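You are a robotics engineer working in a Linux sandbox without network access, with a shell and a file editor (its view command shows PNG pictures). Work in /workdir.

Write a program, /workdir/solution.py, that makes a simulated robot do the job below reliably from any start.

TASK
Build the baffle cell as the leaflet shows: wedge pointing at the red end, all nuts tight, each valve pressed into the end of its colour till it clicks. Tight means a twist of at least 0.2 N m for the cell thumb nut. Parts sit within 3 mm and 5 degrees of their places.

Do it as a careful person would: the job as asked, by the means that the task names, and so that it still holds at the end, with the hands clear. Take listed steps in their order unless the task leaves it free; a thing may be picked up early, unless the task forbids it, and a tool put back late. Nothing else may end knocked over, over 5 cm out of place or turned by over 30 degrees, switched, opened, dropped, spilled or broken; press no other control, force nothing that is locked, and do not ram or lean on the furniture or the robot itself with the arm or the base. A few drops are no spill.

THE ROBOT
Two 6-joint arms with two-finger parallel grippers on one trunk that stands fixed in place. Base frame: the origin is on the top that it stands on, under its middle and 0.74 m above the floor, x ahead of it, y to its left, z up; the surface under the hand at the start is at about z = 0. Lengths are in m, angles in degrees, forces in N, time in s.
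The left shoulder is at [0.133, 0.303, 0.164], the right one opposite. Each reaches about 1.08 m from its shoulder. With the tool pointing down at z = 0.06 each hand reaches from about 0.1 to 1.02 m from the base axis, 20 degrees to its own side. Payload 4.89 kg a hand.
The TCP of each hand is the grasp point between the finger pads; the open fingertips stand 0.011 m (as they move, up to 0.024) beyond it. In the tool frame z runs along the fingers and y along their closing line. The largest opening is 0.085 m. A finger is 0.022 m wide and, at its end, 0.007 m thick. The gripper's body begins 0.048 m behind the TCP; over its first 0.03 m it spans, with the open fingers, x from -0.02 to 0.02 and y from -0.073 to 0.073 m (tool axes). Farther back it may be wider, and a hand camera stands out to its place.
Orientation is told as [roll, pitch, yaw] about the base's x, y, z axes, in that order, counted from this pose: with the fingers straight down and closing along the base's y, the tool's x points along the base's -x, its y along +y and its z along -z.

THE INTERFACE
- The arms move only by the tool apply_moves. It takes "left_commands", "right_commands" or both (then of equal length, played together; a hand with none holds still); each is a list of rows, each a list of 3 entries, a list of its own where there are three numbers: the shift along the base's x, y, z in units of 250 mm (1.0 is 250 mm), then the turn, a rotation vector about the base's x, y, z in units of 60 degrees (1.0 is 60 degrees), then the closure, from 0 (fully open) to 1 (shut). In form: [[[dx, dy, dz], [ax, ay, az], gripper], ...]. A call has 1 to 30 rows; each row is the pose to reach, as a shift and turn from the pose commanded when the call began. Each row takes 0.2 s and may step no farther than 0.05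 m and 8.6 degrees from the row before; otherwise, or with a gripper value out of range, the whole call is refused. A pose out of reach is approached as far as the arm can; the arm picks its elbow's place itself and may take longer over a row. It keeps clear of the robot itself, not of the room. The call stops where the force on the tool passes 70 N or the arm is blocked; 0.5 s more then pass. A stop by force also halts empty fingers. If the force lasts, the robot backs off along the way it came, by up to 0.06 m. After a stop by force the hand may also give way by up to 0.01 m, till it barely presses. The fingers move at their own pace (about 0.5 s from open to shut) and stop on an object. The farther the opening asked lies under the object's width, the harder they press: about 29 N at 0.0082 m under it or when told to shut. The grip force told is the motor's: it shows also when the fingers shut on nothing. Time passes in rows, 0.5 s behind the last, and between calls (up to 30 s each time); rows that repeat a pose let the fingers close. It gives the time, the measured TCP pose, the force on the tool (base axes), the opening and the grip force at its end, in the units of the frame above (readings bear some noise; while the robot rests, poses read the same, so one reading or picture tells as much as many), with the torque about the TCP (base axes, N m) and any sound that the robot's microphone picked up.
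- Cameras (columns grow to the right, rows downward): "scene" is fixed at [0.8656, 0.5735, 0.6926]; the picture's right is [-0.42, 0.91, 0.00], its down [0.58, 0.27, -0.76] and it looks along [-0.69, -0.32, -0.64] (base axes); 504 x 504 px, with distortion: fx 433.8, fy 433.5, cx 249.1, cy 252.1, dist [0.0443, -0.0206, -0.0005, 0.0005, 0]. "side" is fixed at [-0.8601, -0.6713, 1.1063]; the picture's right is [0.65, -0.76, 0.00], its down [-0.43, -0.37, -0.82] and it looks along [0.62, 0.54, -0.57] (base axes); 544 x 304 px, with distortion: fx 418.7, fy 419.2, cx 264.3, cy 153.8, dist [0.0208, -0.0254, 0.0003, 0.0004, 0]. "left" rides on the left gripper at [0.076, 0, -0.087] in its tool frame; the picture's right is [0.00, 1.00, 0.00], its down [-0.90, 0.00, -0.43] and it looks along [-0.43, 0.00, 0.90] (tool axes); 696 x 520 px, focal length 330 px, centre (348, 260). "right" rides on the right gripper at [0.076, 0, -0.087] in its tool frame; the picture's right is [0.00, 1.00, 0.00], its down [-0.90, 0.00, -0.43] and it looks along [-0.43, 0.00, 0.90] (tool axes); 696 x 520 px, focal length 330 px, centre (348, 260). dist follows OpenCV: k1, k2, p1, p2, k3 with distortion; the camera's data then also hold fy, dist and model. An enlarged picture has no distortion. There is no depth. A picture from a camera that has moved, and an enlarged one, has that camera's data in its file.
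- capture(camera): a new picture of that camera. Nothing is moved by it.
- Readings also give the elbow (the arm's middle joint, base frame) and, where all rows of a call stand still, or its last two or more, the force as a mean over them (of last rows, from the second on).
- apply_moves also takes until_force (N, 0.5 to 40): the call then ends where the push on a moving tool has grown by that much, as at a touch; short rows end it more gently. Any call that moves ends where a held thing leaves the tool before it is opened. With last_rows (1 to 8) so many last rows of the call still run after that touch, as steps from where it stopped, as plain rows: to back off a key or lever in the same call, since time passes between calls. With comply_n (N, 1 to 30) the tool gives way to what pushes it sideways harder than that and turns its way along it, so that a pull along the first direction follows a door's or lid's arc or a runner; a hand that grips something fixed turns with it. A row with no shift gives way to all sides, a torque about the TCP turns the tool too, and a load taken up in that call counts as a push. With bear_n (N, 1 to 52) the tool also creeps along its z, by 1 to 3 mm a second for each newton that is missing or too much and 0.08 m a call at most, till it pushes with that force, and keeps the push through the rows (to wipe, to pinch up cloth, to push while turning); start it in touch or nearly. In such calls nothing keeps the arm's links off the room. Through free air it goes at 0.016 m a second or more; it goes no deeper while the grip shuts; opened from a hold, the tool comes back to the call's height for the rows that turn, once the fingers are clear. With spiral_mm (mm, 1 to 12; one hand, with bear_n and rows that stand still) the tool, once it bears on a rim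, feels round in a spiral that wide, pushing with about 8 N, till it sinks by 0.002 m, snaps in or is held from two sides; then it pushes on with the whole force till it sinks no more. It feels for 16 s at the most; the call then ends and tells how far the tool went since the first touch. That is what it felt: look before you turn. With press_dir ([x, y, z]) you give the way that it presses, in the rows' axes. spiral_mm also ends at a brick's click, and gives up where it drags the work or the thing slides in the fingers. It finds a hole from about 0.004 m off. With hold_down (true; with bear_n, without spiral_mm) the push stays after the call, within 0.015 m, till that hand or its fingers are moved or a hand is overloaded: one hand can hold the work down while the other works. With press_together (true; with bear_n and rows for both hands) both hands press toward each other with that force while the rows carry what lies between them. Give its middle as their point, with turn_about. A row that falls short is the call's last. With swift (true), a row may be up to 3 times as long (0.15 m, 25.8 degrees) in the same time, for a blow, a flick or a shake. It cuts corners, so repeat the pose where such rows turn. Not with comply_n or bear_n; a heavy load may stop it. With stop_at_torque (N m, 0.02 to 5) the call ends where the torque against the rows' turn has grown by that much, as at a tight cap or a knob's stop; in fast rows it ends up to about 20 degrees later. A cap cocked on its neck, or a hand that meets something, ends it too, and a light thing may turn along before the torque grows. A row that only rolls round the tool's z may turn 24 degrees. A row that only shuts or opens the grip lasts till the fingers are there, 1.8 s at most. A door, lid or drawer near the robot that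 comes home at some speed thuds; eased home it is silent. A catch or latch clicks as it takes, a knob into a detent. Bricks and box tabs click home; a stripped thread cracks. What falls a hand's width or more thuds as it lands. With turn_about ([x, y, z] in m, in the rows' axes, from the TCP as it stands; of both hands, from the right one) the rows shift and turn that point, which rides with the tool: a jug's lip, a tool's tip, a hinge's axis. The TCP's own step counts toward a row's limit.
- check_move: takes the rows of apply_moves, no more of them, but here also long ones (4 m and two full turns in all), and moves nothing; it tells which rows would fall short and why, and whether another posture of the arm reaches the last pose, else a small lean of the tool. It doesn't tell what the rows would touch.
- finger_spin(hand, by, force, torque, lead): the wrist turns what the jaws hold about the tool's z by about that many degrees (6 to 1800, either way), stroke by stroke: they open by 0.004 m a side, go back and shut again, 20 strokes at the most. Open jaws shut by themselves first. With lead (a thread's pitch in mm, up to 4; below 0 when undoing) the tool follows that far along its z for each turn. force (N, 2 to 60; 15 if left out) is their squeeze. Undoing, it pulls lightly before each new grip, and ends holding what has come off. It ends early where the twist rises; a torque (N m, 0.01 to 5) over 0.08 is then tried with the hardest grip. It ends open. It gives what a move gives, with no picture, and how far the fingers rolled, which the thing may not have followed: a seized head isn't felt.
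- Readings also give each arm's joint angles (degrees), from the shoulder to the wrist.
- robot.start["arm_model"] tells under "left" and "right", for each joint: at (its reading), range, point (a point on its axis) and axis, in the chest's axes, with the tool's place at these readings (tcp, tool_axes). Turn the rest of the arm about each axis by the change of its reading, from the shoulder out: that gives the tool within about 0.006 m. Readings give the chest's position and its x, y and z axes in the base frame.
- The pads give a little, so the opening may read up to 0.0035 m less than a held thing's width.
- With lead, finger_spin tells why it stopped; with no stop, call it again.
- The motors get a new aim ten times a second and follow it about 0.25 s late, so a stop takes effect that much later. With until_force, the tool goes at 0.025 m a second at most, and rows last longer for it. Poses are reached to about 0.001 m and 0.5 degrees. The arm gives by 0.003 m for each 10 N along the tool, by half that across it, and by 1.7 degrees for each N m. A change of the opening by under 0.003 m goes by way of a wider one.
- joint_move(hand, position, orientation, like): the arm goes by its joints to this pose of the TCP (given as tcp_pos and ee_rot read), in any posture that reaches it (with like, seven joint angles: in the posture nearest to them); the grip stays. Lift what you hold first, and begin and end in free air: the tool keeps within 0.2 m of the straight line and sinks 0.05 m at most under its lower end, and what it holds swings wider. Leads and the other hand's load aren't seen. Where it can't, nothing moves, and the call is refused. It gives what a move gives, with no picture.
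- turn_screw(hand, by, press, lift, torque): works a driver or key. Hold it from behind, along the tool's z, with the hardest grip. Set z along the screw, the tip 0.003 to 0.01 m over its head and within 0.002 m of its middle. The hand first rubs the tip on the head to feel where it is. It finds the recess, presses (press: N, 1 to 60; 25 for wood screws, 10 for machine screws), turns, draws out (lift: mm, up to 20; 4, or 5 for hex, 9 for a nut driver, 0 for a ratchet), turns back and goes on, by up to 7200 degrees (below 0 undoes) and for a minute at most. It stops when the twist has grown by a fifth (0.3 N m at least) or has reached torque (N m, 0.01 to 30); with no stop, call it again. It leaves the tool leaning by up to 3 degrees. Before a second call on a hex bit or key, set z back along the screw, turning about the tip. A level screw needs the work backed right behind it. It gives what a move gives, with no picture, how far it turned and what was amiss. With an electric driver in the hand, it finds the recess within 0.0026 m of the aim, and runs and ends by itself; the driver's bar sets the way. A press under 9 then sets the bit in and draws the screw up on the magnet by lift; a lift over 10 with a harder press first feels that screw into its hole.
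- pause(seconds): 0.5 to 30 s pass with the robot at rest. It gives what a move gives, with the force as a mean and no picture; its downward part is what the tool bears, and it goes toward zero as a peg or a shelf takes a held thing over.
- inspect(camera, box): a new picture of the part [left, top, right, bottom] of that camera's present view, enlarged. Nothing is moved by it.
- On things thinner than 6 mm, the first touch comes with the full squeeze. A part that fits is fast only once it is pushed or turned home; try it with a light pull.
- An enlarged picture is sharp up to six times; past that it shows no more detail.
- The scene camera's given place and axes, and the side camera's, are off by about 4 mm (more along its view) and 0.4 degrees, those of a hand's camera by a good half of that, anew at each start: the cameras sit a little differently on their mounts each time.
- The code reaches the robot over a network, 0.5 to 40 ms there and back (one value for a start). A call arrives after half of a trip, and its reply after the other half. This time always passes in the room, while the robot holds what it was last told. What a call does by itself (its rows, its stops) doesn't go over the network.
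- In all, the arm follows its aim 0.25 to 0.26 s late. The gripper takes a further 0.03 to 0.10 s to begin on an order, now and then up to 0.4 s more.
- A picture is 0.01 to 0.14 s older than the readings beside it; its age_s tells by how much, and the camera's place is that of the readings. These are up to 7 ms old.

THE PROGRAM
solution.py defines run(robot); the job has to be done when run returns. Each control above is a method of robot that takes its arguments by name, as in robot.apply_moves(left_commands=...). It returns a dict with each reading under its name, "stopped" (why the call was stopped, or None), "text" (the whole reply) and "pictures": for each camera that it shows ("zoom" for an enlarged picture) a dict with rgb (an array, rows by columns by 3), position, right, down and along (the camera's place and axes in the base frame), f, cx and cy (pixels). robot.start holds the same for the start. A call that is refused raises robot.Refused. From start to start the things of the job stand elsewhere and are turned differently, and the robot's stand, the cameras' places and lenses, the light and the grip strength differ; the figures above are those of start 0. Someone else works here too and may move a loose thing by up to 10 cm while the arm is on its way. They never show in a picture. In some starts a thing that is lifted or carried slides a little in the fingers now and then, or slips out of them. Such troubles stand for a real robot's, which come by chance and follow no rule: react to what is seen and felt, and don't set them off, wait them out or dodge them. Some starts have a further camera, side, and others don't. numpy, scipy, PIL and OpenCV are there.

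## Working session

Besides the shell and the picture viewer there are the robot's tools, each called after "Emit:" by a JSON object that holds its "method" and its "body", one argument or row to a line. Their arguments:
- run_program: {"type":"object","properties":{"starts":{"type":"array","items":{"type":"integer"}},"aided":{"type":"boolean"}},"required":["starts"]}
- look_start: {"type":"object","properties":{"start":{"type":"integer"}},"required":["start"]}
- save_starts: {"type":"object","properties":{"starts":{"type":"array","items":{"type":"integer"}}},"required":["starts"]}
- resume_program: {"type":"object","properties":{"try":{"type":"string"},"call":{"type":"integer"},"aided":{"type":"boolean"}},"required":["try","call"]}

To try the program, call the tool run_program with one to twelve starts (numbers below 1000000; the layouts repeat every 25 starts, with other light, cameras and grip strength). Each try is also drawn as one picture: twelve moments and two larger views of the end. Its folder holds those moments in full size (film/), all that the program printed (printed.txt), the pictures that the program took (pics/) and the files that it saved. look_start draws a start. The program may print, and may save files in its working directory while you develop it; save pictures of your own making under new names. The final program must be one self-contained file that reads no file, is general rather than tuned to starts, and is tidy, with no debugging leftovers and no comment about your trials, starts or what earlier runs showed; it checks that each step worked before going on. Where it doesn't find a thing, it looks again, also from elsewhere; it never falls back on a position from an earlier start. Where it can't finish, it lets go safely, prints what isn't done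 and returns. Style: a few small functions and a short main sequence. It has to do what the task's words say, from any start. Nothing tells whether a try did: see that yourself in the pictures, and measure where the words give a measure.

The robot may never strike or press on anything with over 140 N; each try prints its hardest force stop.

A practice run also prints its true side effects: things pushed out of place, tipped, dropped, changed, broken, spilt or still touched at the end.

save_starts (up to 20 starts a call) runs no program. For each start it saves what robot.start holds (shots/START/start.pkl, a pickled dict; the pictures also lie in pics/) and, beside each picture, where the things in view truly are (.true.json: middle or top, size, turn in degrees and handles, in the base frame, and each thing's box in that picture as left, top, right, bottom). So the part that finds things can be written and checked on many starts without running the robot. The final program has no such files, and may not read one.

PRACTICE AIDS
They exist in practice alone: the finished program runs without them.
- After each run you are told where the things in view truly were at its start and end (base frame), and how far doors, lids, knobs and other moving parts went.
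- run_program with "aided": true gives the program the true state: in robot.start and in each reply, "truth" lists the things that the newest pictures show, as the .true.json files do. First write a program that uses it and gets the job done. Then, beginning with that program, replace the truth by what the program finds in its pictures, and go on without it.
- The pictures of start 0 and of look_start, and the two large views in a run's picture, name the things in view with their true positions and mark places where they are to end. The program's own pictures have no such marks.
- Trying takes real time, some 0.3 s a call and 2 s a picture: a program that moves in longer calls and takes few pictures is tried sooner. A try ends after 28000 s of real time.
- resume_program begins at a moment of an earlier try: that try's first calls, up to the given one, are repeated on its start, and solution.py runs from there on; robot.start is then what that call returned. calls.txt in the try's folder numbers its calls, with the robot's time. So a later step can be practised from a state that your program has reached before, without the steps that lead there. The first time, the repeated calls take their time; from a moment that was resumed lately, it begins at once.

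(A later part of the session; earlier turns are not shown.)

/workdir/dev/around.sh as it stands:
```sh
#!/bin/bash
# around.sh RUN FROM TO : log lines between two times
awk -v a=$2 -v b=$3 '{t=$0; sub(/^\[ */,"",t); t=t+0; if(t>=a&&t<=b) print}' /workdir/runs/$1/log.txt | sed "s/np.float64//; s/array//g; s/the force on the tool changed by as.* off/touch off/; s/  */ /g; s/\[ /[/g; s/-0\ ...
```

```bash
cd /workdir; dev/around.sh 022_start160 280 330 200; echo; dev/around.sh 022_start163 120 240 200 | grep -v things; echo; dev/around.sh 022_start167 1130 1160 200; echo;  dev/around.sh 022_start169 1250 1292 200
```

```text
[282.4 #162] play {'until_force': 10} None off [-0.2 -0.1 -0.4] F [-0.2, 0.4, -1.3] w 0.0232
[289.4 #167] o017 confirm cell base left 0.97 [303. 25.8 0 ] [0 0 -175.6] moved [0 0.2 0 ] [0 0 0]
[289.4 #168] o018 look_in_hand diamond baffle left 0.84 [-1.1 0.2 29. ] [56.5 155.9 7.5] moved [0.1 0.4 0 ] [0 0 0.1]
[296.9 #172] play {'until_force': 5} 5 (left hand): touch off [0.5 -0.4 2.7] F [0.2, 0.2, 1.3] w 0.0228
[296.9 #172] lower True 0.2
[307.9 #183] o019 examine cell base left 0.86 [302.8 25.7 0 ] [0 0 -175.6] moved [-0.2 -0.1 0 ] [0 0 0]
[314.5 #189] o020 examine diamond baffle left 0.96 [303.4 25.4 12.9] [0 0 4.2] moved [0.6 -0.3 -0.1] [0 0 -0.2]
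[314.5 #189] sits diamond baffle True [0.5 -0.4 -0.1] [0 0 -0.2]
[314.5 #189] ===== fit_part bar baffle
[323.0 #195] o021 examine bar baffle left 0.91 [38.3 -148.9 0 ] [0 0 81.6] moved [-2.7 1.1 0 ] [0 0 -8.4]
[323.0 #195] Setback: the left arm has no free way to [-0.04 0.22 0.46].
[327.6 #196] Setback: the left arm has no free way to [-0.04 0.22 0.46].

[140.1 #73] o003 calibrate cell base right 0.82 [213.6 -22.6 0 ] [0 0 -171.1] moved [0 0 0] [0 0 0]
[140.1 #73] mount right [-2. -0.5 2.5] [0.21 -0.11 -0.02]
[148.6 #79] o004 examine red valve right 0.63 [474.3 22. 0 ] [0 0 55.8] moved [4.3 1. -4. ] [0 0 55.8]
[158.9 #85] o005 examine blue valve right 0.81 [452.8 94.9 7.9] [0 0 -102.2] moved [0.8 -1.1 3.9] [0 0 -102.2]
[169.9 #91] o006 examine wedge baffle right 0.99 [212.4 -304.7 -1.2] [-4.3 -0.6 11.1] moved [3.4 -1.7 -1.2] [-4.3 -0.6 11.1]
[169.9 #91] choose wedge baffle None 0.1
[169.9 #91] detour wedge baffle
[169.9 #91] choose wedge baffle None 0.1
[169.9 #91] choose wedge baffle None 0.1
[169.9 #91] choose wedge baffle None 0.1
[169.9 #91] detour to None 2.5
[169.9 #91] stroke wedge baffle left [211.1 -303.5 33.5] [90 155.9 0 ] [34. -126. 0] 0.8
[191.2 #98] o007 confirm wedge baffle left 0.98 [213.4 -303.9 -1.2] [-4.3 -0.6 10.7] moved [1. 0.9 0 ] [0 0 -0.4]
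[198.6 #102] play {'until_force': 2} 4 (left hand): touch off [-0.2 -0.3 6.3] F [0.2, 0.0, 1.4] w 0.0001
[204.3 #103] play {'bear_n': 4, 'press_dir': [0, 0, -1]} None off [0.3 -0.5 -2. ] F [-0.6, -0.7, 0.3] w 0.0001
[214.9 #111] o008 examine wedge baffle left 0.48 [242.3 -405.4 -1.1] [46.7 -109.2 107.3] moved [-1.5 12.3 0.2] [55.5 -97.3 105.4]
[214.9 #111] choose wedge baffle None 0.0
[214.9 #111] detour wedge baffle
[214.9 #111] choose wedge baffle None 0.0
[214.9 #111] choose wedge baffle None 0.0
[214.9 #111] choose wedge baffle None 0.0
[214.9 #111] detour to None 2.7
[214.9 #111] stroke wedge baffle left [244.2 -431.9 32.1] [90 155.9 0 ] [-5. 35. 12.] 0.9
[230.7 #115] o009 confirm wedge baffle left 0.32 [242.1 -404.2 -1.1] [46.6 -109.2 107.3] moved [-0.2 1.1 0 ] [0 0 -0.1]
[230.7 #115] Setback: the wedge baffle is not where it was.

[1137.3 #625] o073 examine blue valve left 0.66 [471.8 130.6 0 ] [0 0 -173.6] moved [1.8 1.6 -4. ] [0 0 -173.6]
[1156.4 #633] o074 examine spacer strip left 0.1 [148.5 602.6 6.7] [-71.1 67.9 66.2] moved [-3.5 -3.4 6.7] [-78.5 54.3 52.8]
[1156.4 #636] Setback: the left arm has no free way to [-0.04 0.22 0.46].

[1252.3 #659] o077 examine cell base right 0.85 [297.5 318. 0 ] [0 0 -90.8] moved [-0.1 -0.5 0 ] [0 0 0]
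[1258.8 #665] o078 examine spacer strip right 0.73 [330.8 317.9 12.9] [0 0 89.] moved [0.3 0.3 -0.1] [0 0 -0.2]
[1258.8 #665] sits spacer strip True [0.3 -0.3 -0.1] [0 0 -0.2]
[1258.8 #665] ===== fit_part spacer strip
[1289.5 #676] o079 examine spacer strip left 0.98 [153.5 564.5 0 ] [0 0 121.9] moved [-1.5 0.5 0 ] [0 0 -1.1]
[1289.5 #679] Setback: the left arm has no free way to [-0.04 0.22 0.46].
```

```bash
cd /workdir; ls; wc -l src/*.py; cat src/10_geometry.py src/20_shapes.py src/25_parts.py
```

```text
dev
pics
runs
shots
solution.py
src
src_020
start0
   67 src/10_geometry.py
   92 src/20_shapes.py
   75 src/25_parts.py
  166 src/30_vision.py
   87 src/35_plan_view.py
   69 src/40_body.py
  147 src/50_arm.py
  132 src/60_bench.py
  202 src/65_looking.py
  155 src/70_plans.py
  120 src/80_handling.py
  168 src/90_main.py
 1480 total
"""Builds the baffle cell: baffles, spacer strips, window, thumb nuts, valves."""
import functools
import itertools
from contextlib import suppress
from dataclasses import dataclass

import cv2
import numpy as np
from scipy.spatial.distance import cdist
from scipy.spatial.transform import Rotation

MM = 0.001
UP = np.array([0.0, 0.0, 1.0])


# ---------------------------------------------------------------- poses

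def shift(x=0.0, y=0.0, z=0.0):
    pose = np.eye(4)
    pose[:3, 3] = x, y, z
    return pose


def turn(x=0.0, y=0.0, z=0.0):
    """The pose of a rotation vector in degrees."""
    pose = np.eye(4)
    pose[:3, :3] = cv2.Rodrigues(np.radians([x, y, z]))[0]
    return pose


def inverse(pose):
    return np.linalg.inv(pose)


def apply(pose, points):
    return points @ pose[:3, :3].T + pose[:3, 3]


def unit(vectors):
    return vectors / (np.linalg.norm(vectors, axis=-1, keepdims=True) + 1e-12)


def difference(start, end):
    """Shift and rotation vector (degrees) from one pose to another, in base axes."""
    rotation = Rotation.from_matrix(end[:3, :3] @ start[:3, :3].T)
    return end[:3, 3] - start[:3, 3], rotation.as_rotvec(degrees=True)


def moved(pose, offset, rotation=(0, 0, 0)):
    """A pose shifted, and turned about its own origin, in base axes."""
    result = turn(*rotation) @ pose
    result[:3, 3] = pose[:3, 3] + offset
    return result


def gap(first, second):
    """Distance and angle between two poses."""
    return tuple(np.linalg.norm(part) for part in difference(first, second))


def tilt(pose):
    return np.degrees(np.arccos(np.clip(pose[2, 2], -1, 1)))


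def swing(start, end):
    """The least rotation vector (degrees) that takes one direction into another."""
    return unit(np.cross(start, end)) * np.degrees(np.arccos(np.clip(start @ end, -1, 1)))
# ---------------------------------------------------------------- shapes (sizes in mm)

def outline(corners, z):
    return np.c_[corners, np.full(len(corners), z)] * MM


def oblong(length, width, z, x=0, y=0):
    return outline(np.array([[-1, -1], [1, -1], [1, 1], [-1, 1]]) * [length / 2, width / 2] + [x, y], z)


def circle(diameter, z, x=0, y=0, corners=24):
    angles = (np.arange(corners) - 0.5) * 2 * np.pi / corners
    return outline(np.c_[np.cos(angles), np.sin(angles)] * diameter / 2 + [x, y], z)


def sample_edges(starts, ends, faces, other_faces):
    """Rows of [point, direction, normal of one face, normal of the other] along straight edges."""
    rows = []
    for start, end, face, other in np.stack(np.broadcast_arrays(starts, ends, faces, other_faces), 1):
        length = np.linalg.norm(end - start)
        count = int(np.ceil(min(length / (1.7 * MM), 8 + length / (6.1 * MM))))
        rows += [np.r_[start + (end - start) * (i + 0.5) / count, unit(end - start), face, other]
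                 for i in range(count)]
    return np.array(rows)


class Solid:
    """A convex body between two outlines. With a tone, its silhouette is looked for in pictures."""

    def __init__(self, low, high, tone=None):
        self.tone, self.corners = tone, np.vstack([low, high])
        low_next, high_next = np.roll(low, -1, 0), np.roll(high, -1, 0)
        axis = unit(np.cross(low[1] - low[0], low[2] - low[1]))
        sides = unit(np.cross(low_next - low, high - low))
        self.normals = np.vstack([sides, axis, -axis])
        self.offsets = np.sum(self.normals * np.vstack([low, high[0], low[0]]), 1)
        self.edges = np.vstack([sample_edges(low, low_next, sides, -axis),
                                sample_edges(high, high_next, sides, axis),
                                sample_edges(low, high, sides, np.roll(sides, 1, 0))])

    def distance(self, points):
        return (points @ self.normals.T - self.offsets).max(-1)

    def hides(self, points, eye):
        """Which points lie behind this body as seen from the eye."""
        height = points @ self.normals.T - self.offsets + 0.2 * MM
        slope = (eye - points) @ self.normals.T + 1e-15
        enters = np.where(slope < 0, -height / slope, 0).max(1)
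        leaves = np.where(slope > 0, -height / slope, 1).min(1)
        return enters < leaves


class Rim:
    """The rim of a hole in a top face; the tone is that of the inside."""

    def __init__(self, corners, tone):
        following = np.roll(corners, -1, 0)
        outward = unit(np.cross(following - corners, UP))
        self.tone = tone
        self.edges = sample_edges(corners, following, 0.01 * outward + UP, 0.01 * outward - UP)


def box(length, width, bottom, top, x=0, y=0, tone=None):
    return Solid(oblong(length, width, bottom, x, y), oblong(length, width, top, x, y), tone)


def rod(diameter, bottom, top, x=0, y=0, tone=None):
    return Solid(circle(diameter, bottom, x, y), circle(diameter, top, x, y), tone)


def slab(corners, top, tone=None):
    return Solid(outline(corners, 0), outline(corners, top), tone)


class Shape:
    """Solids, the rims of holes in them, and panes: solids that one sees through."""

    def __init__(self, solids, rims=(), panes=()):
        self.opaque, self.solids = solids, [*solids, *panes]
        self.corners = np.vstack([solid.corners for solid in self.solids])
        shown = [feature for feature in [*solids, *rims] if feature.tone]
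        self.edges = np.vstack([np.zeros((0, 12))] + [feature.edges for feature in shown])
        self.tones = np.array([feature.tone for feature in shown for _ in feature.edges])

    def distance(self, pose, points):
        local = apply(inverse(pose), points)
        return np.min([solid.distance(local) for solid in self.solids], 0)

    def hides(self, pose, points, eye):
        back = inverse(pose)
        points, eye = apply(back, points), apply(back, eye)
        return np.any([solid.hides(points, eye) for solid in self.opaque], 0)
# ---------------------------------------------------------------- the parts, as the leaflet draws them
# The cell's x runs from the red end to the blue end. Each part's origin is on its underside.

STUDS = [(x, y) for x in (-78, 78) for y in (-33, 33)]
PLATE_TOP, KEY_TOP, PORT_TOP, SLEEVE_TOP, STUD_TOP = 13, 19, 35, 35, 51
ALL_ROUND = range(0, 360, 15)


@dataclass(frozen=True, eq=False)
class Kind:
    name: str
    shape: Shape
    marks: list               # (tone, outline): the patches that it shows from above
    turns: range              # the turns to look for it in, degrees
    alike: tuple = (0, 180)   # the turns that leave it the same
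    grips: tuple = ()         # (place along x in mm, turn of the hand in degrees, width in mm)
    end_grips: tuple = ()     # further grips, good only for fetching it to a better place
    tips: float = 2           # height of the fingertips over its underside while held, mm

    @property
    def attitudes(self):
        """The turns that stand it upright, on each of its different sides, and upside down."""
        normals = self.shape.solids[0].normals[:-2]
        sides = [turn(*swing(normal, -UP)) for normal in normals[:len(normals) // len(self.alike)]]
        return [np.eye(4), *sides, turn(x=180)]


def round_grips(width):
    return tuple((0, angle, width) for angle in ALL_ROUND)


def valve_kind(colour):
    spout = Solid(*(apply(turn(x=-90), circle(6.1, z, y=-29.4)) for z in (7.6, 19.7)), "edge")
    collar = Solid(*(circle(17.5, z, corners=6) for z in (13.7, 18.5)), "crease")
    shape = Shape([rod(20.5, 44.3, 56.5, tone=colour), spout, box(15.2, 15.2, 20, 38.5, tone="crease"), collar,
                   rod(9.6, 0, 13.7, tone="edge")])
    return Kind(f"{colour} valve", shape, [(colour, circle(21, 52))], range(1), (0,), round_grips(21), tips=44)


def baffle_kind(name, tone, corners, alike, grips):
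    shape = Shape([slab(corners, 10, tone)], [Rim(oblong(11, 4.9, 10), "edge")])
    return Kind(name, shape, [(tone, outline(corners, 7))], range(0, 360 // len(alike), 15), alike, grips)


CELL = Kind("cell base", Shape(
    [box(280, 100, 0, PLATE_TOP),
     box(38.5, 87.5, PLATE_TOP, 31, x=-120.1, tone="red"), rod(18.6, 31, PORT_TOP, x=-120.1, tone="green"),
     box(38.5, 87.5, PLATE_TOP, 31, x=120.1, tone="blue"), rod(18.6, 31, PORT_TOP, x=120.1, tone="yellow"),
     *[rod(7.8, PLATE_TOP, STUD_TOP - 0.7, x, y) for x, y in STUDS]]),
    [("red", oblong(39, 88, 28, x=-120)), ("blue", oblong(39, 88, 28, x=120))], range(0, 360, 4), (0,))
WEDGE = baffle_kind("wedge baffle", "yellow", [(-16.8, 0), (-2.9, -12.9), (11.9, -12.9), (11.9, 12.9), (-2.9, 12.9)],
                    (0,), ((4, 0, 26), (4, 180, 26)))
DIAMOND = baffle_kind("diamond baffle", "green", [(-17.7, 0), (0, -14.8), (17.7, 0), (0, 14.8)],
                      (0, 180), tuple((0, angle, 23) for angle in (39.8, 140.2, 219.8, 320.2)))
BAR = baffle_kind("bar baffle", "orange", [(-8.8, -15.8), (8.8, -15.8), (8.8, 15.8), (-8.8, 15.8)],
                  (0, 180), ((0, 90, 18), (0, 270, 18), (0, 0, 32), (0, 180, 32)))
STRIP = Kind("spacer strip",
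             Shape([box(198, 21.5, 0, 10, tone="dark")], [Rim(circle(9.4, 10, x), "edge") for x in (-78, 78)]),
             [("dark", oblong(198, 23, 7))], range(0, 180, 3), grips=((-27, 0, 22), (27, 180, 22)),
             end_grips=tuple((x, angle, 22) for x in (-85, -55, 55, 85) for angle in (0, 180)))
WINDOW = Kind("window", Shape(
    [rod(21.8, 4, 29.5), *[rod(12, 4, 12.5, x, y) for x, y in STUDS]],
    [Rim(circle(21.8, 29.5), "light"), *[Rim(circle(8.8, 12.5, x, y), "dark") for x, y in STUDS]], [box(198, 88, 0, 4)]),
    [("glass", oblong(198, 88, 3)), ("light", circle(22, 28)), *[("dark", circle(10, 12, x, y)) for x, y in STUDS]],
    range(0, 180, 3), grips=round_grips(22), tips=13)
NUT = Kind("thumb nut",
           Shape([rod(26.8, 5.5, 14.3, tone="yellow"), rod(16, 0, 5.5, tone="edge")],
                 [Rim(circle(8.7, z), "edge") for z in (0, 15)]),
           [("brass", circle(27, 11))], range(1), tuple(ALL_ROUND), round_grips(27), tips=4)
RED_VALVE, BLUE_VALVE = valve_kind("red"), valve_kind("blue")
STAND = Kind("fitting stand", Shape([box(110, 40, 0, 20)]), [("metal", oblong(112, 42, 16))], range(0, 180, 5))
LEAFLET = Kind("leaflet", Shape([Solid(oblong(195, 420, 0, x=97.5), oblong(10, 420, 268, x=145), "edge")]),
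               [("paper", oblong(14, 420, 3, x=7))], range(-20, 21), (0,))
VALVES = RED_VALVE, BLUE_VALVE
INVENTORY = CELL, LEAFLET, STRIP, STRIP, WEDGE, DIAMOND, BAR, NUT, NUT, NUT, NUT, *VALVES, WINDOW, STAND
```

```bash
cd /workdir; cat src/30_vision.py src/35_plan_view.py
```

```text
# ---------------------------------------------------------------- fitting shapes to pictures

COLOUR_TONES = {"red": (1, -1, 0), "blue": (-1, 0, 1), "green": (-1, 1, 0),
                "yellow": (0.5, 0.5, -1), "orange": (1, 0, -1)}
EDGE_STEP = 0.05                                   # the least change of tone that counts as an edge


def tone_image(rgb, tone):
    """How much each pixel is of a tone. Colours are told apart from shading."""
    rgb = rgb.astype(np.float32)
    if tone in COLOUR_TONES:
        return rgb @ np.float32(COLOUR_TONES[tone]) / (rgb.sum(-1) + 30)
    return np.log(rgb.mean(-1) + 40) * (-0.5 if tone == "dark" else 0.5)


class View:
    """A picture with the pose of its camera, and the things known to stand in its way."""

    def __init__(self, picture, pose, screens=()):
        self.picture, self.pose, self.screens = picture, pose, list(screens)
        self.size, self.images = np.array(picture["rgb"].shape[1::-1]), {}

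    def rgb(self):
        return cv2.GaussianBlur(self.picture["rgb"].astype(np.float32), (0, 0), 0.8)

    def pixels(self, points):
        local = apply(inverse(self.pose), points)
        centre = np.array([self.picture["cx"], self.picture["cy"]]) - 0.5
        return local[..., :2] / np.maximum(local[..., 2:], 1e-3) * self.picture["f"] + centre

    def pixel_size(self, point):
        return np.linalg.norm(point - self.pose[:3, 3]) / self.picture["f"]

    def shows(self, points):
        pixels, eye = self.pixels(points), self.pose[:3, 3]
        shown = ((pixels > 3) & (pixels < self.size - 4)).all(1)
        for shape, pose in self.screens:
            shown[shown] = ~shape.hides(pose, points[shown], eye)
        return shown

    def sample(self, points, tone=None):
        if tone not in self.images:
            self.images[tone] = tone_image(self.rgb, tone) if tone else self.rgb
        return self.look_up(self.images[tone], points)

    def look_up(self, image, points):
        pixels = self.pixels(points).astype(np.float32)
        return cv2.remap(image, pixels[..., 0], pixels[..., 1], cv2.INTER_LINEAR, borderMode=cv2.BORDER_REPLICATE)


def silhouette(shape, pose, view):
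    """The visible edge points of a shape: places, directions, outward normals and tones."""
    eye = view.pose[:3, 3]
    points = apply(pose, shape.edges[:, :3])
    along, face, other = (shape.edges[:, i:i + 3] @ pose[:3, :3].T for i in (3, 6, 9))
    rays = unit(eye - points)
    facing = np.sum([np.sum(normal * rays, 1) > 0 for normal in (face, other)], 0)
    keep = (facing == 1) | (facing == 2) & (shape.tones == "crease")
    keep[keep] = view.shows(points[keep])
    keep[keep] = ~shape.hides(pose, points[keep], eye)
    outward = unit(np.cross(along, rays))
    outward *= np.sign(np.sum(outward * (face + other), 1))[:, None]
    return points[keep], along[keep], outward[keep], shape.tones[keep]


def find_edges(view, points, along, outward, tones, reach):
    """For each edge point: how far outward the picture has its edge, and how clear that is (0 to 1)."""
    if not len(points):
        return np.zeros(0), np.zeros(0)
    step = max(0.7 * view.pixel_size(points.mean(0)), reach / 14)
    count = int(np.ceil(reach / step)) + 1
    steps = np.arange(-count - 2, count + 3) * step
    drops = np.zeros((len(points), 2 * count + 1))
    for tone in set(tones):
        rows = tones == tone
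        line = points[rows, None] + outward[rows, None] * steps[:, None]
        profile = np.mean([view.sample(line + along[rows, None] * side * MM, tone)
                           for side in (-0.5, 0, 0.5)], 0)
        drop = (profile[:, :-4] + profile[:, 1:-3] - profile[:, 3:-1] - profile[:, 4:]) / 2
        drops[rows] = np.abs(drop) if tone in ("edge", "crease") else drop
    steps = steps[2:-2]
    peaks = (drops[:, 1:-1] >= drops[:, :-2]) & (drops[:, 1:-1] > drops[:, 2:])
    merit = np.sqrt(np.maximum(drops, 0)) * np.exp(-0.5 * (steps / max(reach, 2 * step)) ** 2)
    best = np.argmax(merit[:, 1:-1] * peaks, 1) + 1
    rows = np.arange(len(points))
    before, peak, after = (drops[rows, best + i] for i in (-1, 0, 1))
    fraction = np.clip((after - before) / (2 * (2 * peak - before - after) + 1e-9), -0.5, 0.5)
    return steps[best] + fraction * step, np.clip(peak / EDGE_STEP - 0.3, 0, 1) * peaks[rows, best - 1]


def twist_rows(points, outward, origin):
    """How far edges move outward (mm) for each mm of shift and each degree of turn about the origin."""
    return np.c_[outward, np.cross(points - origin, outward) * np.radians(1) / MM]


def solve_robustly(rows, offsets, weights, spread, drift, tolerance):
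    """Least squares that ignores stray edges; the sum of drift and result is held to its spread."""
    stiffness = 1 / np.maximum(spread, 1e-4) ** 2
    change = np.zeros(rows.shape[1])
    for scale in tolerance * np.array([4, 2, 1, 1]):
        trust = weights / (1 + ((offsets - rows @ change) / scale) ** 2) ** 2
        weighted = rows.T * trust
        change = np.linalg.solve(weighted @ rows + np.diag(stiffness), weighted @ offsets - stiffness * drift)
    return change


def narrowing(reach):
    """Search widths from the first reach down to the last."""
    return [*np.geomspace(reach, 0.8 * MM, max(2, int(2.5 * np.log2(reach / (0.5 * MM))))), 0.8 * MM]


def hits(shape, pose, views, within=0.45 * MM):
    """For each visible edge point of a shape, how clearly the pictures show it where it should be."""
    found = []
    for view in views:
        slack = max(within, 1.6 * view.pixel_size(pose[:3, 3]))
        offsets, clarity = find_edges(view, *silhouette(shape, pose, view), 3 * slack)
        found.append(clarity * (np.abs(offsets) < slack))
    return np.concatenate(found)


def match(shape, pose, views):
    """The share of a shape's visible edges that the pictures show."""
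    found = hits(shape, pose, views)
    return found.sum() / max(len(found), 20)


def support(shape, pose, views, within=0.45 * MM):
    """How much the pictures speak for a pose; edges that it hides count for nothing."""
    return np.sum(hits(shape, pose, views, within) - 0.25)


def fit(shape, pose, views, spread, reach, camera_spread=(0,) * 6):
    """Move a shape onto its edges, which lie within a reach of it.

    spread: how free it is along (mm) and about (degrees) each axis. With a camera_spread the views'
    cameras are moved too, all alike in their own axes.
    """
    drift = np.zeros(12)
    for width in narrowing(reach):
        rows, offsets, weights = [], [], []
        for view in views:
            points, along, outward, tones = silhouette(shape, pose, view)
            offset, clarity = find_edges(view, points, along, outward, tones, width)
            rows.append(np.c_[twist_rows(points, outward, pose[:3, 3]),
                              -twist_rows(apply(inverse(view.pose), points), outward @ view.pose[:3, :3], 0)])
            offsets.append(offset / MM)
            weights.append(clarity)
        change = solve_robustly(np.vstack(rows), np.concatenate(offsets), np.concatenate(weights),
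                                np.r_[spread, camera_spread], drift, width / MM / 2)
        drift += change
        pose = moved(pose, change[:3] * MM, change[3:6])
        for view in views:
            view.pose = view.pose @ moved(np.eye(4), change[6:9] * MM, change[9:])
    return pose


def best_fit(shape, guesses, views, spread, reach):
    poses = [fit(shape, guess, views, spread, reach) for guess in guesses]
    return max(poses, key=lambda pose: support(shape, pose, views))


def clearly_best(shape, likely, unlikely, views, odds):
    """The likely one of two poses, unless the pictures speak for the other by some odds."""
    return unlikely if support(shape, unlikely, views) > odds * support(shape, likely, views) + 2 else likely
# ---------------------------------------------------------------- finding things on the table

TILE = 3 * MM
GRID = np.stack(np.meshgrid(np.arange(-0.1, 0.7, TILE), np.arange(-0.6, 0.85, TILE), [0.0], indexing="ij"), -1)[:, :, 0]
# Colours are measured from the table's own. Strong ones: hue and its spread (degrees), full saturation.
HUES = {"red": (2, 12, 0.5), "orange": (30, 10, 0.4), "brass": (82, 28, 0.25), "yellow": (81, 8, 0.75),
        "green": (151, 20, 0.35), "blue": (-112, 20, 0.45)}
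TINTS = {"table": (0, 0, 0.03), "metal": (-0.06, -0.115, 0.035), "paper": (-0.03, -0.065, 0.03),
         "glass": (-0.042, 0, 0.018)}


def likeness(rgb, tone):
    """How much each pixel is of a tone, from 0 to 1. The table's colour is (1, 1, 1)."""
    light = rgb.mean(-1)
    u, v = (rgb[..., 0] - rgb[..., 1]) / (light + 0.02), (rgb[..., 1] - rgb[..., 2]) / (light + 0.02)
    if tone in HUES:
        hue, spread, full = HUES[tone]
        strength = np.clip(2 * np.hypot(u, v) / full - 1, 0, 1)
        return strength * np.exp(-0.5 * ((np.degrees(np.arctan2(v, u)) - hue) / spread) ** 2)
    if tone in TINTS:
        tint_u, tint_v, spread = TINTS[tone]
        return np.clip(5 * light - 2.5, 0, 1) * np.exp(-0.5 * ((u - tint_u) ** 2 + (v - tint_v) ** 2) / spread ** 2)
    return np.clip((0.74 - light) / 0.26 if tone == "dark" else (light - 1) / 0.3, 0, 1)


def paint(corners, size, grown=0):
    """The pixels that the hull of some corners covers."""
    canvas = np.zeros(size, np.uint8)
    cv2.fillConvexPoly(canvas, cv2.convexHull(np.int32(np.round(corners * 16))), 1, shift=4)
    return cv2.dilate(canvas, cv2.getStructuringElement(cv2.MORPH_ELLIPSE, (2 * grown + 1, 2 * grown + 1)))


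def stencil(corners):
    """A filter that tells how much more lies within an outline than round it."""
    half = int(np.abs(corners[:, :2]).max() / TILE) + 5
    size, fine = 2 * half + 1, (corners[:, 1::-1] / TILE + half) * 3 + 1
    inside, wider = (cv2.resize(np.float32(paint(fine, (3 * size, 3 * size), grown)), (size, size),
                                interpolation=cv2.INTER_AREA) for grown in (0, 9))
    return inside / inside.sum() - 1.4 * (wider - inside) / (wider - inside).sum()


class PlanView:
    """The table from above, pieced together from some views."""

    def __init__(self, views):
        self.views, self.weights, self.colours, self.maps = views, [], [], {}
        coarse = GRID[2::4, 2::4]
        for view in views:
            shown = np.uint8(view.shows(coarse.reshape(-1, 3))).reshape(coarse.shape[:2])
            shown = cv2.resize(shown, GRID.shape[1::-1], interpolation=cv2.INTER_NEAREST)
            steepness = view.pose[2, 3] / np.linalg.norm(GRID - view.pose[:3, 3], axis=-1)
            weight = np.float32(cv2.erode(shown, np.ones((3, 3))) * steepness ** 3)
            self.weights.append(weight)
            self.colours.append(view.rgb / np.median(view.sample(GRID)[weight > 0.4], 0))
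        self.interest = np.clip(0.4 + 2 * cv2.GaussianBlur(self.map("table", 0), (0, 0), 0.03 / TILE), 0, 1)

    def map(self, tone, height):
        if (tone, height) not in self.maps:
            total = sum(weight * view.look_up(likeness(colours, tone), GRID + height * UP)
                        for view, colours, weight in zip(self.views, self.colours, self.weights))
            self.maps[tone, height] = total / (sum(self.weights) + 1e-3)
        return self.maps[tone, height]

    def claim(self, kind, pose):
        """Paint over a known thing, so that it is not found again."""
        self.maps = {}
        for (view, colours), solid in itertools.product(zip(self.views, self.colours), kind.shape.solids):
            corners = apply(pose, solid.corners)
            if solid.tone and apply(inverse(view.pose), corners)[:, 2].min() > 0:
                colours[paint(view.pixels(corners), colours.shape[:2], 3) > 0] = 1

    def favour(self, place):
        """Think less of what lies far from a place."""
        self.interest *= np.clip((0.8 - np.linalg.norm(GRID - place, axis=-1)) / 0.38, 0, 1)

    def find(self, kind, height, trust=1):
        """How likely the likeliest pose is for a kind of thing with its underside at a height, and that pose."""
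        best = -1, None
        for angle in kind.turns:
            pose = shift(z=height) @ turn(z=angle)
            scores = trust * np.mean([cv2.filter2D(self.map(tone, round(height + corners[0, 2], 3)) * self.interest, -1,
                                                   stencil(apply(pose, corners)), borderType=cv2.BORDER_REPLICATE)
                                      for tone, corners in kind.marks], 0)
            place = np.unravel_index(scores.argmax(), scores.shape)
            if scores[place] > best[0]:
                best = scores[place], moved(pose, GRID[place])
        return best
```

```bash
cd /workdir; cat src/40_body.py src/50_arm.py src/60_bench.py
```

```text
# ---------------------------------------------------------------- the robot's own body

DOWN = np.diag([-1.0, 1, -1, 1])                   # the tool's axes with the fingers straight down
CAMERA = shift(0.0757, 0, -0.0872) @ turn(y=-25.5) @ turn(z=90)
FULL_OPENING = 0.085
UPPER_ARM, FOREARM, SHOULDER_ASIDE, WRIST_ASIDE, WRIST_AHEAD, HAND = 0.425, 0.392, 0.138, 0.134, 0.1, 0.242
LINK_RADII = np.repeat([0.063, 0.066, 0.056, 0.06, 0.046, 0.048, 0.048, 0.044], 6)
INNER_LINKS, MOVING_LINKS, WRIST_LINKS = slice(0, 18), slice(12, None), slice(30, None)
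FOOT = Shape([rod(150, 0, 60)])
TRUNK = Shape([rod(100, 0, 90), box(190, 56, 85, 112, x=-20), Solid(circle(32, 110), circle(32, 900, x=-210))])


def fingertip_reach(opening):
    """How far the fingertips stand beyond the TCP."""
    return 0.0243 - 2.7 * (opening - 0.015) ** 2


@functools.cache
def hand_shape(opening):
    """The gripper in the tool frame, for an opening in whole mm. The camera comes last."""
    tip, inner = fingertip_reach(opening * MM) / MM, opening / 2
    fingers = [solid for side in (-1, 1) for solid in (
        box(22, 7.5, tip - 38, tip, y=side * (inner + 3.75)),
        box(17, 8, tip - 38, tip - 6, y=side * (inner + 11)),
        box(32, 33, -48, tip - 38, y=side * (inner + 16)))]
    return Shape([*fingers, box(40, 112 + 0.42 * opening, -92, -48), box(96, 76, -150, -78, x=-10),
                  box(42, 32, -118, -78, x=82)])


@functools.cache
def skin(shape):
    """Points spread over the edges of a shape, about 5 mm apart."""
    points = np.vstack([shape.corners] + [solid.edges[:, :3] for solid in shape.solids])
    return points[np.unique(np.round(points / (5 * MM)), axis=0, return_index=True)[1]]


class Posture:
    """Where an arm's links lie for a tool pose, with the elbow up. side: 1 right arm, -1 left."""

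    def __init__(self, foot, side, pose):
        fingers = pose[:3, 2]
        wrist = pose[:3, 3] - HAND * fingers
        out = wrist - foot
        self.radius = np.hypot(out[0], out[1])
        heading = np.arctan2(out[1], out[0]) - side * np.arcsin(min(1, WRIST_ASIDE / self.radius))
        ahead = np.array([np.cos(heading), np.sin(heading), 0])
        aside = side * np.array([-ahead[1], ahead[0], 0])
        self.neck = side * unit(np.cross(fingers, aside))
        self.roll = np.degrees(np.arctan2(self.neck @ pose[:3, 1], -self.neck @ pose[:3, 0]))
        knuckle = wrist - WRIST_AHEAD * self.neck
        forearm_end = knuckle - WRIST_ASIDE * aside
        span = np.linalg.norm(forearm_end - foot)
        cosine = (UPPER_ARM ** 2 + span ** 2 - FOREARM ** 2) / (2 * UPPER_ARM * span)
        rise = np.arctan2((forearm_end - foot)[2], (forearm_end - foot) @ ahead) + np.arccos(np.clip(cosine, -1, 1))
        elbow = foot + UPPER_ARM * (np.cos(rise) * ahead + np.sin(rise) * UP)
        joints = np.array([foot * [1, 1, 0.2], foot, foot + SHOULDER_ASIDE * aside, elbow + SHOULDER_ASIDE * aside,
                           elbow, forearm_end, knuckle, wrist, wrist + 0.13 * fingers])
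        shares = np.linspace(0, 1, 6)[:, None]
        self.balls = (joints[:-1, None] * (1 - shares) + joints[1:, None] * shares).reshape(-1, 3)
        self.possible = (self.radius > WRIST_ASIDE + 0.04 and 0.165 < span < 0.8 and abs(self.roll) < 168
                         and abs(heading) < 2.6 and abs(fingers @ aside) < 0.85 and self.neck @ ahead > 0)

    def distance(self, points, links=slice(None)):
        return (cdist(points, self.balls[links]) - LINK_RADII[links]).min(1)

    def hides(self, pose, points, eye):
        rays, balls = unit(points - eye), apply(pose, self.balls) - eye
        along = np.clip(rays @ balls.T, 0, np.linalg.norm(points - eye, axis=1)[:, None])
        return (np.sum(balls ** 2, 1) - along ** 2 < (1.25 * LINK_RADII) ** 2).any(1)
# ---------------------------------------------------------------- driving an arm

GIVE = 0.0003                                      # how far the arm yields for each newton


class Setback(Exception):
    """A step did not go as it should."""


class Lost(Setback):
    """A thing is not where it was last seen."""


def between(start, end, share):
    offset, rotation = difference(start, end)
    return moved(start, offset * share, rotation * share)


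def in_steps(start, poses, length, angle):
    """The straight ways through some poses, cut into steps no longer than a length and an angle."""
    steps = []
    for first, second in zip([start, *poses], poses):
        count = int(np.ceil(max(np.divide(gap(first, second), (length, angle))) - 1e-6))
        steps += [between(first, second, (i + 1) / count) for i in range(count)]
    return steps


def camera_pose(picture):
    pose = shift(*picture["position"])
    pose[:3, :3] = Rotation.from_matrix(np.c_[picture["right"], picture["down"], picture["along"]]).as_matrix()
    return pose


class Arm:
    """One arm with its gripper and camera. Its poses are told in the frame of its camera's readings."""

    def __init__(self, robot, name):
        self.robot, self.name, self.side = robot, name, 1 if name == "right" else -1
        self.foot = np.add(robot.start["chest position"], robot.start["arm_model"][name]["point"][0])
        self.parked = shift(*(self.foot + [-0.1, self.side * 0.2, 0.3])) @ turn(z=self.side * 90) @ DOWN
        self.mount = np.eye(4)                     # how the camera truly sits, from where it is said to
        self.calibrated = False
        self.bias = np.zeros(3)                    # from the TCP's reading to what the camera's reading implies
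        self.closure = 0.0
        self.held, self.load = None, None          # the thing in the hand, and its pose in the tool's frame
        self.sounds = ""
        self.read(robot.start)

    def read(self, reply):
        self.reply = reply
        self.sounds += "".join(line for line in reply["text"].splitlines() if line.startswith("heard"))
        self.width = reply[f"{self.name}_grip_width"]
        self.pose = shift(*(reply[f"{self.name}_tcp_pos"] + self.bias))
        self.pose[:3, :3] = Rotation.from_euler("xyz", reply[f"{self.name}_ee_rot"], degrees=True).as_matrix()
        self.pose = self.meant = self.pose @ DOWN  # meant: the pose last commanded, as well as it is known
        if self.held:
            self.held.pose = self.pose @ self.load
        return reply

    def posture(self, pose):
        return Posture(self.foot, self.side, pose)

    def rows(self, poses):
        rows, last = [], np.zeros(3)
        for pose in poses:
            offset, rotation = difference(self.meant, pose)
            last = min(rotation, rotation - 360 * unit(rotation), key=lambda r: np.linalg.norm(r - last))
            rows.append([(offset / 0.25).tolist(), (last / 60).tolist(), float(self.closure)])
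        return {f"{self.name}_commands": rows}

    def play(self, poses, **options):
        """One call through some poses; tells why it was stopped, if it was."""
        stopped = self.read(self.robot.apply_moves(**self.rows(poses), **options))["stopped"]
        if not stopped and gap(self.pose, poses[-1])[0] < 0.003:
            self.meant = between(poses[-1], self.pose, 0.35)  # most of what a move leaves over is chance
        return stopped

    def reaches(self, poses):
        """Ask the robot whether it can follow some poses from where it stands."""
        poses = poses if len(poses) <= 30 else [poses[i] for i in np.linspace(0, len(poses) - 1, 30).astype(int)]
        try:
            return "fall short" not in self.robot.check_move(**self.rows(poses))["text"]
        except self.robot.Refused:
            return False

    def follow(self, poses, step=0.04, **options):
        """Move through free air and come to rest."""
        goal = poses[-1]
        for _ in range(20):
            steps = in_steps(self.meant, poses, step, 7.5) or [goal]
            steps, poses = steps[:26], steps[26:]
            stopped = self.play(steps + [goal] * (0 if poses else 4), **options)
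            short = gap(self.pose, steps[-1])[0]
            if stopped or short > 0.03:
                raise Setback(f"the {self.name} arm {stopped or 'fell short'}")
            if not poses and short < 0.004:
                return
            poses = poses or [goal]
        raise Setback(f"the {self.name} arm fell short")

    def aim(self, target):
        """Come down gently to a pose in short stages, each of which corrects the last."""
        for height in (0.006, 0.003, 0):
            self.follow([moved(target, height * UP)], step=0.01, until_force=12)

    def feel(self, target, force):
        """Move slowly toward a pose; tells whether a touch ended the move."""
        steps = in_steps(self.meant, [target], max(0.003, gap(self.meant, target)[0] / 26), 3)
        return bool(self.play(steps + [target] * 3, until_force=force))

    def bear_down(self, force, **options):
        self.play([self.meant] * 4, bear_n=force, press_dir=[0, 0, -1], **options)

    def ease(self):
        """Take the weight of the arm off what it rests on."""
        push = self.reply[f"{self.name}_ft_force"][2]
        if push > 4:
            self.play([moved(self.meant, GIVE * push * UP)] * 3)

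    def set_opening(self, opening):
        closure = float(np.clip(1 - opening / FULL_OPENING, 0, 1))
        if closure != self.closure:
            self.closure = closure
            self.play([self.meant] * 2)

    def view_at(self, pose, picture=None, screens=()):
        """What the camera sees with the tool at a pose; without a picture, only its field of view."""
        picture = picture or self.robot.start["pictures"][self.name]
        hand = Shape(hand_shape(round(self.width / MM)).solids[:-2])
        return View(picture, pose @ CAMERA @ self.mount, [(hand, pose), *screens])

    def photograph(self, points=None, screens=()):
        """A picture from where the arm rests: the whole field, or enlarged round some points."""
        if points is None:
            picture = self.robot.capture(camera=self.name)["pictures"][self.name]
        else:
            field = self.view_at(self.pose)
            size = field.size
            pixels = np.clip(field.pixels(points), 0, size)
            half = size * np.clip((np.ptp(pixels, axis=0) / size).max() / 2 + 0.02, 1 / 11, 0.5)
            middle = np.clip((pixels.min(0) + pixels.max(0)) / 2, half, size - half)
            window = np.r_[middle - half, middle + half].astype(int).tolist()
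            picture = self.robot.inspect(camera=self.name, box=window)["pictures"]["zoom"]
        pose = camera_pose(picture) @ inverse(CAMERA)
        offset = pose[:3, 3] - self.pose[:3, 3]
        self.bias, self.pose, self.meant = self.bias + offset, pose, moved(self.meant, offset)
        return self.view_at(pose, picture, screens)
# ---------------------------------------------------------------- what stands where, and the free ways between

LINK_MARGIN = 0.01                                 # the links are known less well than the fingers
MARGINS = 0.02, 0.008, 0.002                       # the room to keep on a way, if its ends have as much
CROSSING_HEIGHTS = 0, 0.12, 0.16, 0.24, 0.36, 0.5


@dataclass(eq=False)
class Thing:
    kind: Kind
    pose: np.ndarray
    seat: np.ndarray = None                        # its pose in the cell's frame, once it is fitted


def parting(shape, pose, other, other_pose):
    """About how far two shapes are apart."""
    points, other_points = apply(pose, skin(shape)), apply(other_pose, skin(other))
    rough = max((points.min(0) - other_points.max(0)).max(), (other_points.min(0) - points.max(0)).max())
    if rough > 0.03:
        return rough
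    return min(other.distance(other_pose, points).min(), shape.distance(pose, other_points).min())


def crossing(arm, start, end, push):
    """Poses from start to end that skirt the arm's own foot and keep the wrist off its limits."""
    ends = np.array([start[:3, 3], end[:3, 3]])
    radii = np.linalg.norm((ends - arm.foot)[:, :2], axis=1)
    rolls = [arm.posture(pose).roll for pose in (start, end)]
    poses = []
    for share in np.linspace(0, 1, 2 + int((gap(start, end)[0] + push) / 0.03 + np.ptp(rolls) / 7))[1:]:
        weights = np.array([1 - share, share])
        out = (weights @ ends - arm.foot) * [1, 1, 0]
        outward = max(0, min(weights @ radii, 0.32) + push * np.sin(np.pi * share) - np.linalg.norm(out))
        fingers = unit(weights @ [start[:3, 2], end[:3, 2]])
        pose = moved(DOWN, weights @ ends + outward * unit(out), swing(-UP, fingers))
        poses.append(pose @ turn(z=weights @ rolls - arm.posture(pose).roll))
    return poses


class Bench:
    """The two arms and the things on the table, as last seen."""

    def __init__(self, robot):
        self.robot = robot
        self.arms = [Arm(robot, "left"), Arm(robot, "right")]
        self.cell = Thing(CELL, None)
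        self.things = []
        self.handled = set()                       # the kinds of part that a hand has lifted
        self.misses = []                           # things that a close look did not find where they seemed to be

    def other(self, arm):
        return self.arms[arm is self.arms[0]]

    def obstacles(self, spared=()):
        return [(TRUNK, np.eye(4)), *[(FOOT, shift(*arm.foot[:2])) for arm in self.arms],
                *[(thing.kind.shape, thing.pose) for thing in self.things if thing not in spared]]

    def clearance(self, arm, pose, opening, spared=(), load=None, alone=False):
        """The least gap round an arm with its tool at a pose.

        load: a held shape with its pose in the hand. alone: as it would be with the other arm parked.
        """
        own, idle = arm.posture(pose), self.other(arm)
        if not own.possible:
            return -1
        idle_pose = idle.parked if alone else idle.pose
        other = idle.posture(idle_pose)
        obstacles = [*self.obstacles(spared), (hand_shape(round(FULL_OPENING / MM)), idle_pose)]
        links, radii = own.balls[MOVING_LINKS], LINK_RADII[MOVING_LINKS] + LINK_MARGIN
        gaps = [(own.distance(own.balls[WRIST_LINKS], INNER_LINKS) - LINK_RADII[WRIST_LINKS]).min(),
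                (other.distance(links) - radii).min(), (links[:, 2] - radii).min(),
                *[(shape.distance(place, links) - radii).min() for shape, place in obstacles]]
        bodies = [(hand_shape(round(opening / MM)), pose, LINK_MARGIN)]
        for shape, place, margin in bodies + ([(load[0], pose @ load[1], 0)] if load else []):
            points = apply(place, skin(shape))
            gaps += [points[:, 2].min(), own.distance(points, INNER_LINKS).min() - margin,
                     other.distance(points).min() - margin,
                     *[parting(shape, place, *obstacle) for obstacle in obstacles]]
        return min(gaps)

    def room(self, arm, pose, alone=False):
        """The clearance of an arm with its fingers as they stand, and with what they hold."""
        load = arm.held and (arm.held.kind.shape, arm.load)
        return self.clearance(arm, pose, arm.width, [arm.held], load, alone)

    def routes(self, arm, goal):
        """The clear ways for an arm to a tool pose, the roomiest and plainest first."""
        def clear(pose, margin):
            near_ends = min(room + 0.1 * gap(pose, end)[0] for end, room in ends)
            return self.room(arm, pose) > min(margin, near_ends)

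        start = arm.pose
        ends = [(end, max(self.room(arm, end) - 0.003, -0.02)) for end in (start, goal)]
        for margin, back, height, push in itertools.product(MARGINS, (0, 0.08), CROSSING_HEIGHTS, (0, 0.1, 0.2)):
            drawn = [pose @ shift(z=-back) for pose in (start, goal)]
            first, last = (moved(pose, UP * max(0, height - pose[2, 3])) for pose in drawn)
            way = [*in_steps(start, [drawn[0], first], 0.03, 9), *crossing(arm, first, last, push),
                   *in_steps(last, [drawn[1], goal], 0.03, 9)]
            if all(clear(pose, margin) for pose in way[::3] + way[1::3] + way[2::3]):
                yield way

    def route(self, arm, goal, onward=()):
        """A clear way to a goal that the robot says it can follow, with some poses after it; or None."""
        ways = itertools.islice(self.routes(arm, goal), 3)
        return next((way for way in ways if arm.reaches([*way, *onward])), None)

    def travel(self, arm, goal):
        way = self.route(arm, goal)
        if way is None:
            raise Setback(f"the {arm.name} arm has no free way to {goal[:3, 3].round(2)}")
        arm.follow(way)

    def park(self, arm):
        """Fold an arm away, high up, with its shoulder turned off the table."""
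        if gap(arm.pose, arm.parked)[0] > 0.01:
            self.travel(arm, arm.parked)

    def screens(self, thing):
        """What may stand between a camera and a thing."""
        near = [obstacle for obstacle in self.obstacles([thing])
                if parting(thing.kind.shape, thing.pose, *obstacle) < 0.05]
        return [(arm.posture(arm.pose), np.eye(4)) for arm in self.arms] + near

    def place(self, thing, pose):
        """Note where a thing is. What is fitted to the cell goes with it."""
        thing.pose = pose
        for part in self.things if thing is self.cell else ():
            if part.seat is not None:
                part.pose = pose @ part.seat

    def loose(self, kind):
        return [thing for thing in self.things if thing.kind is kind and thing.seat is None]
```

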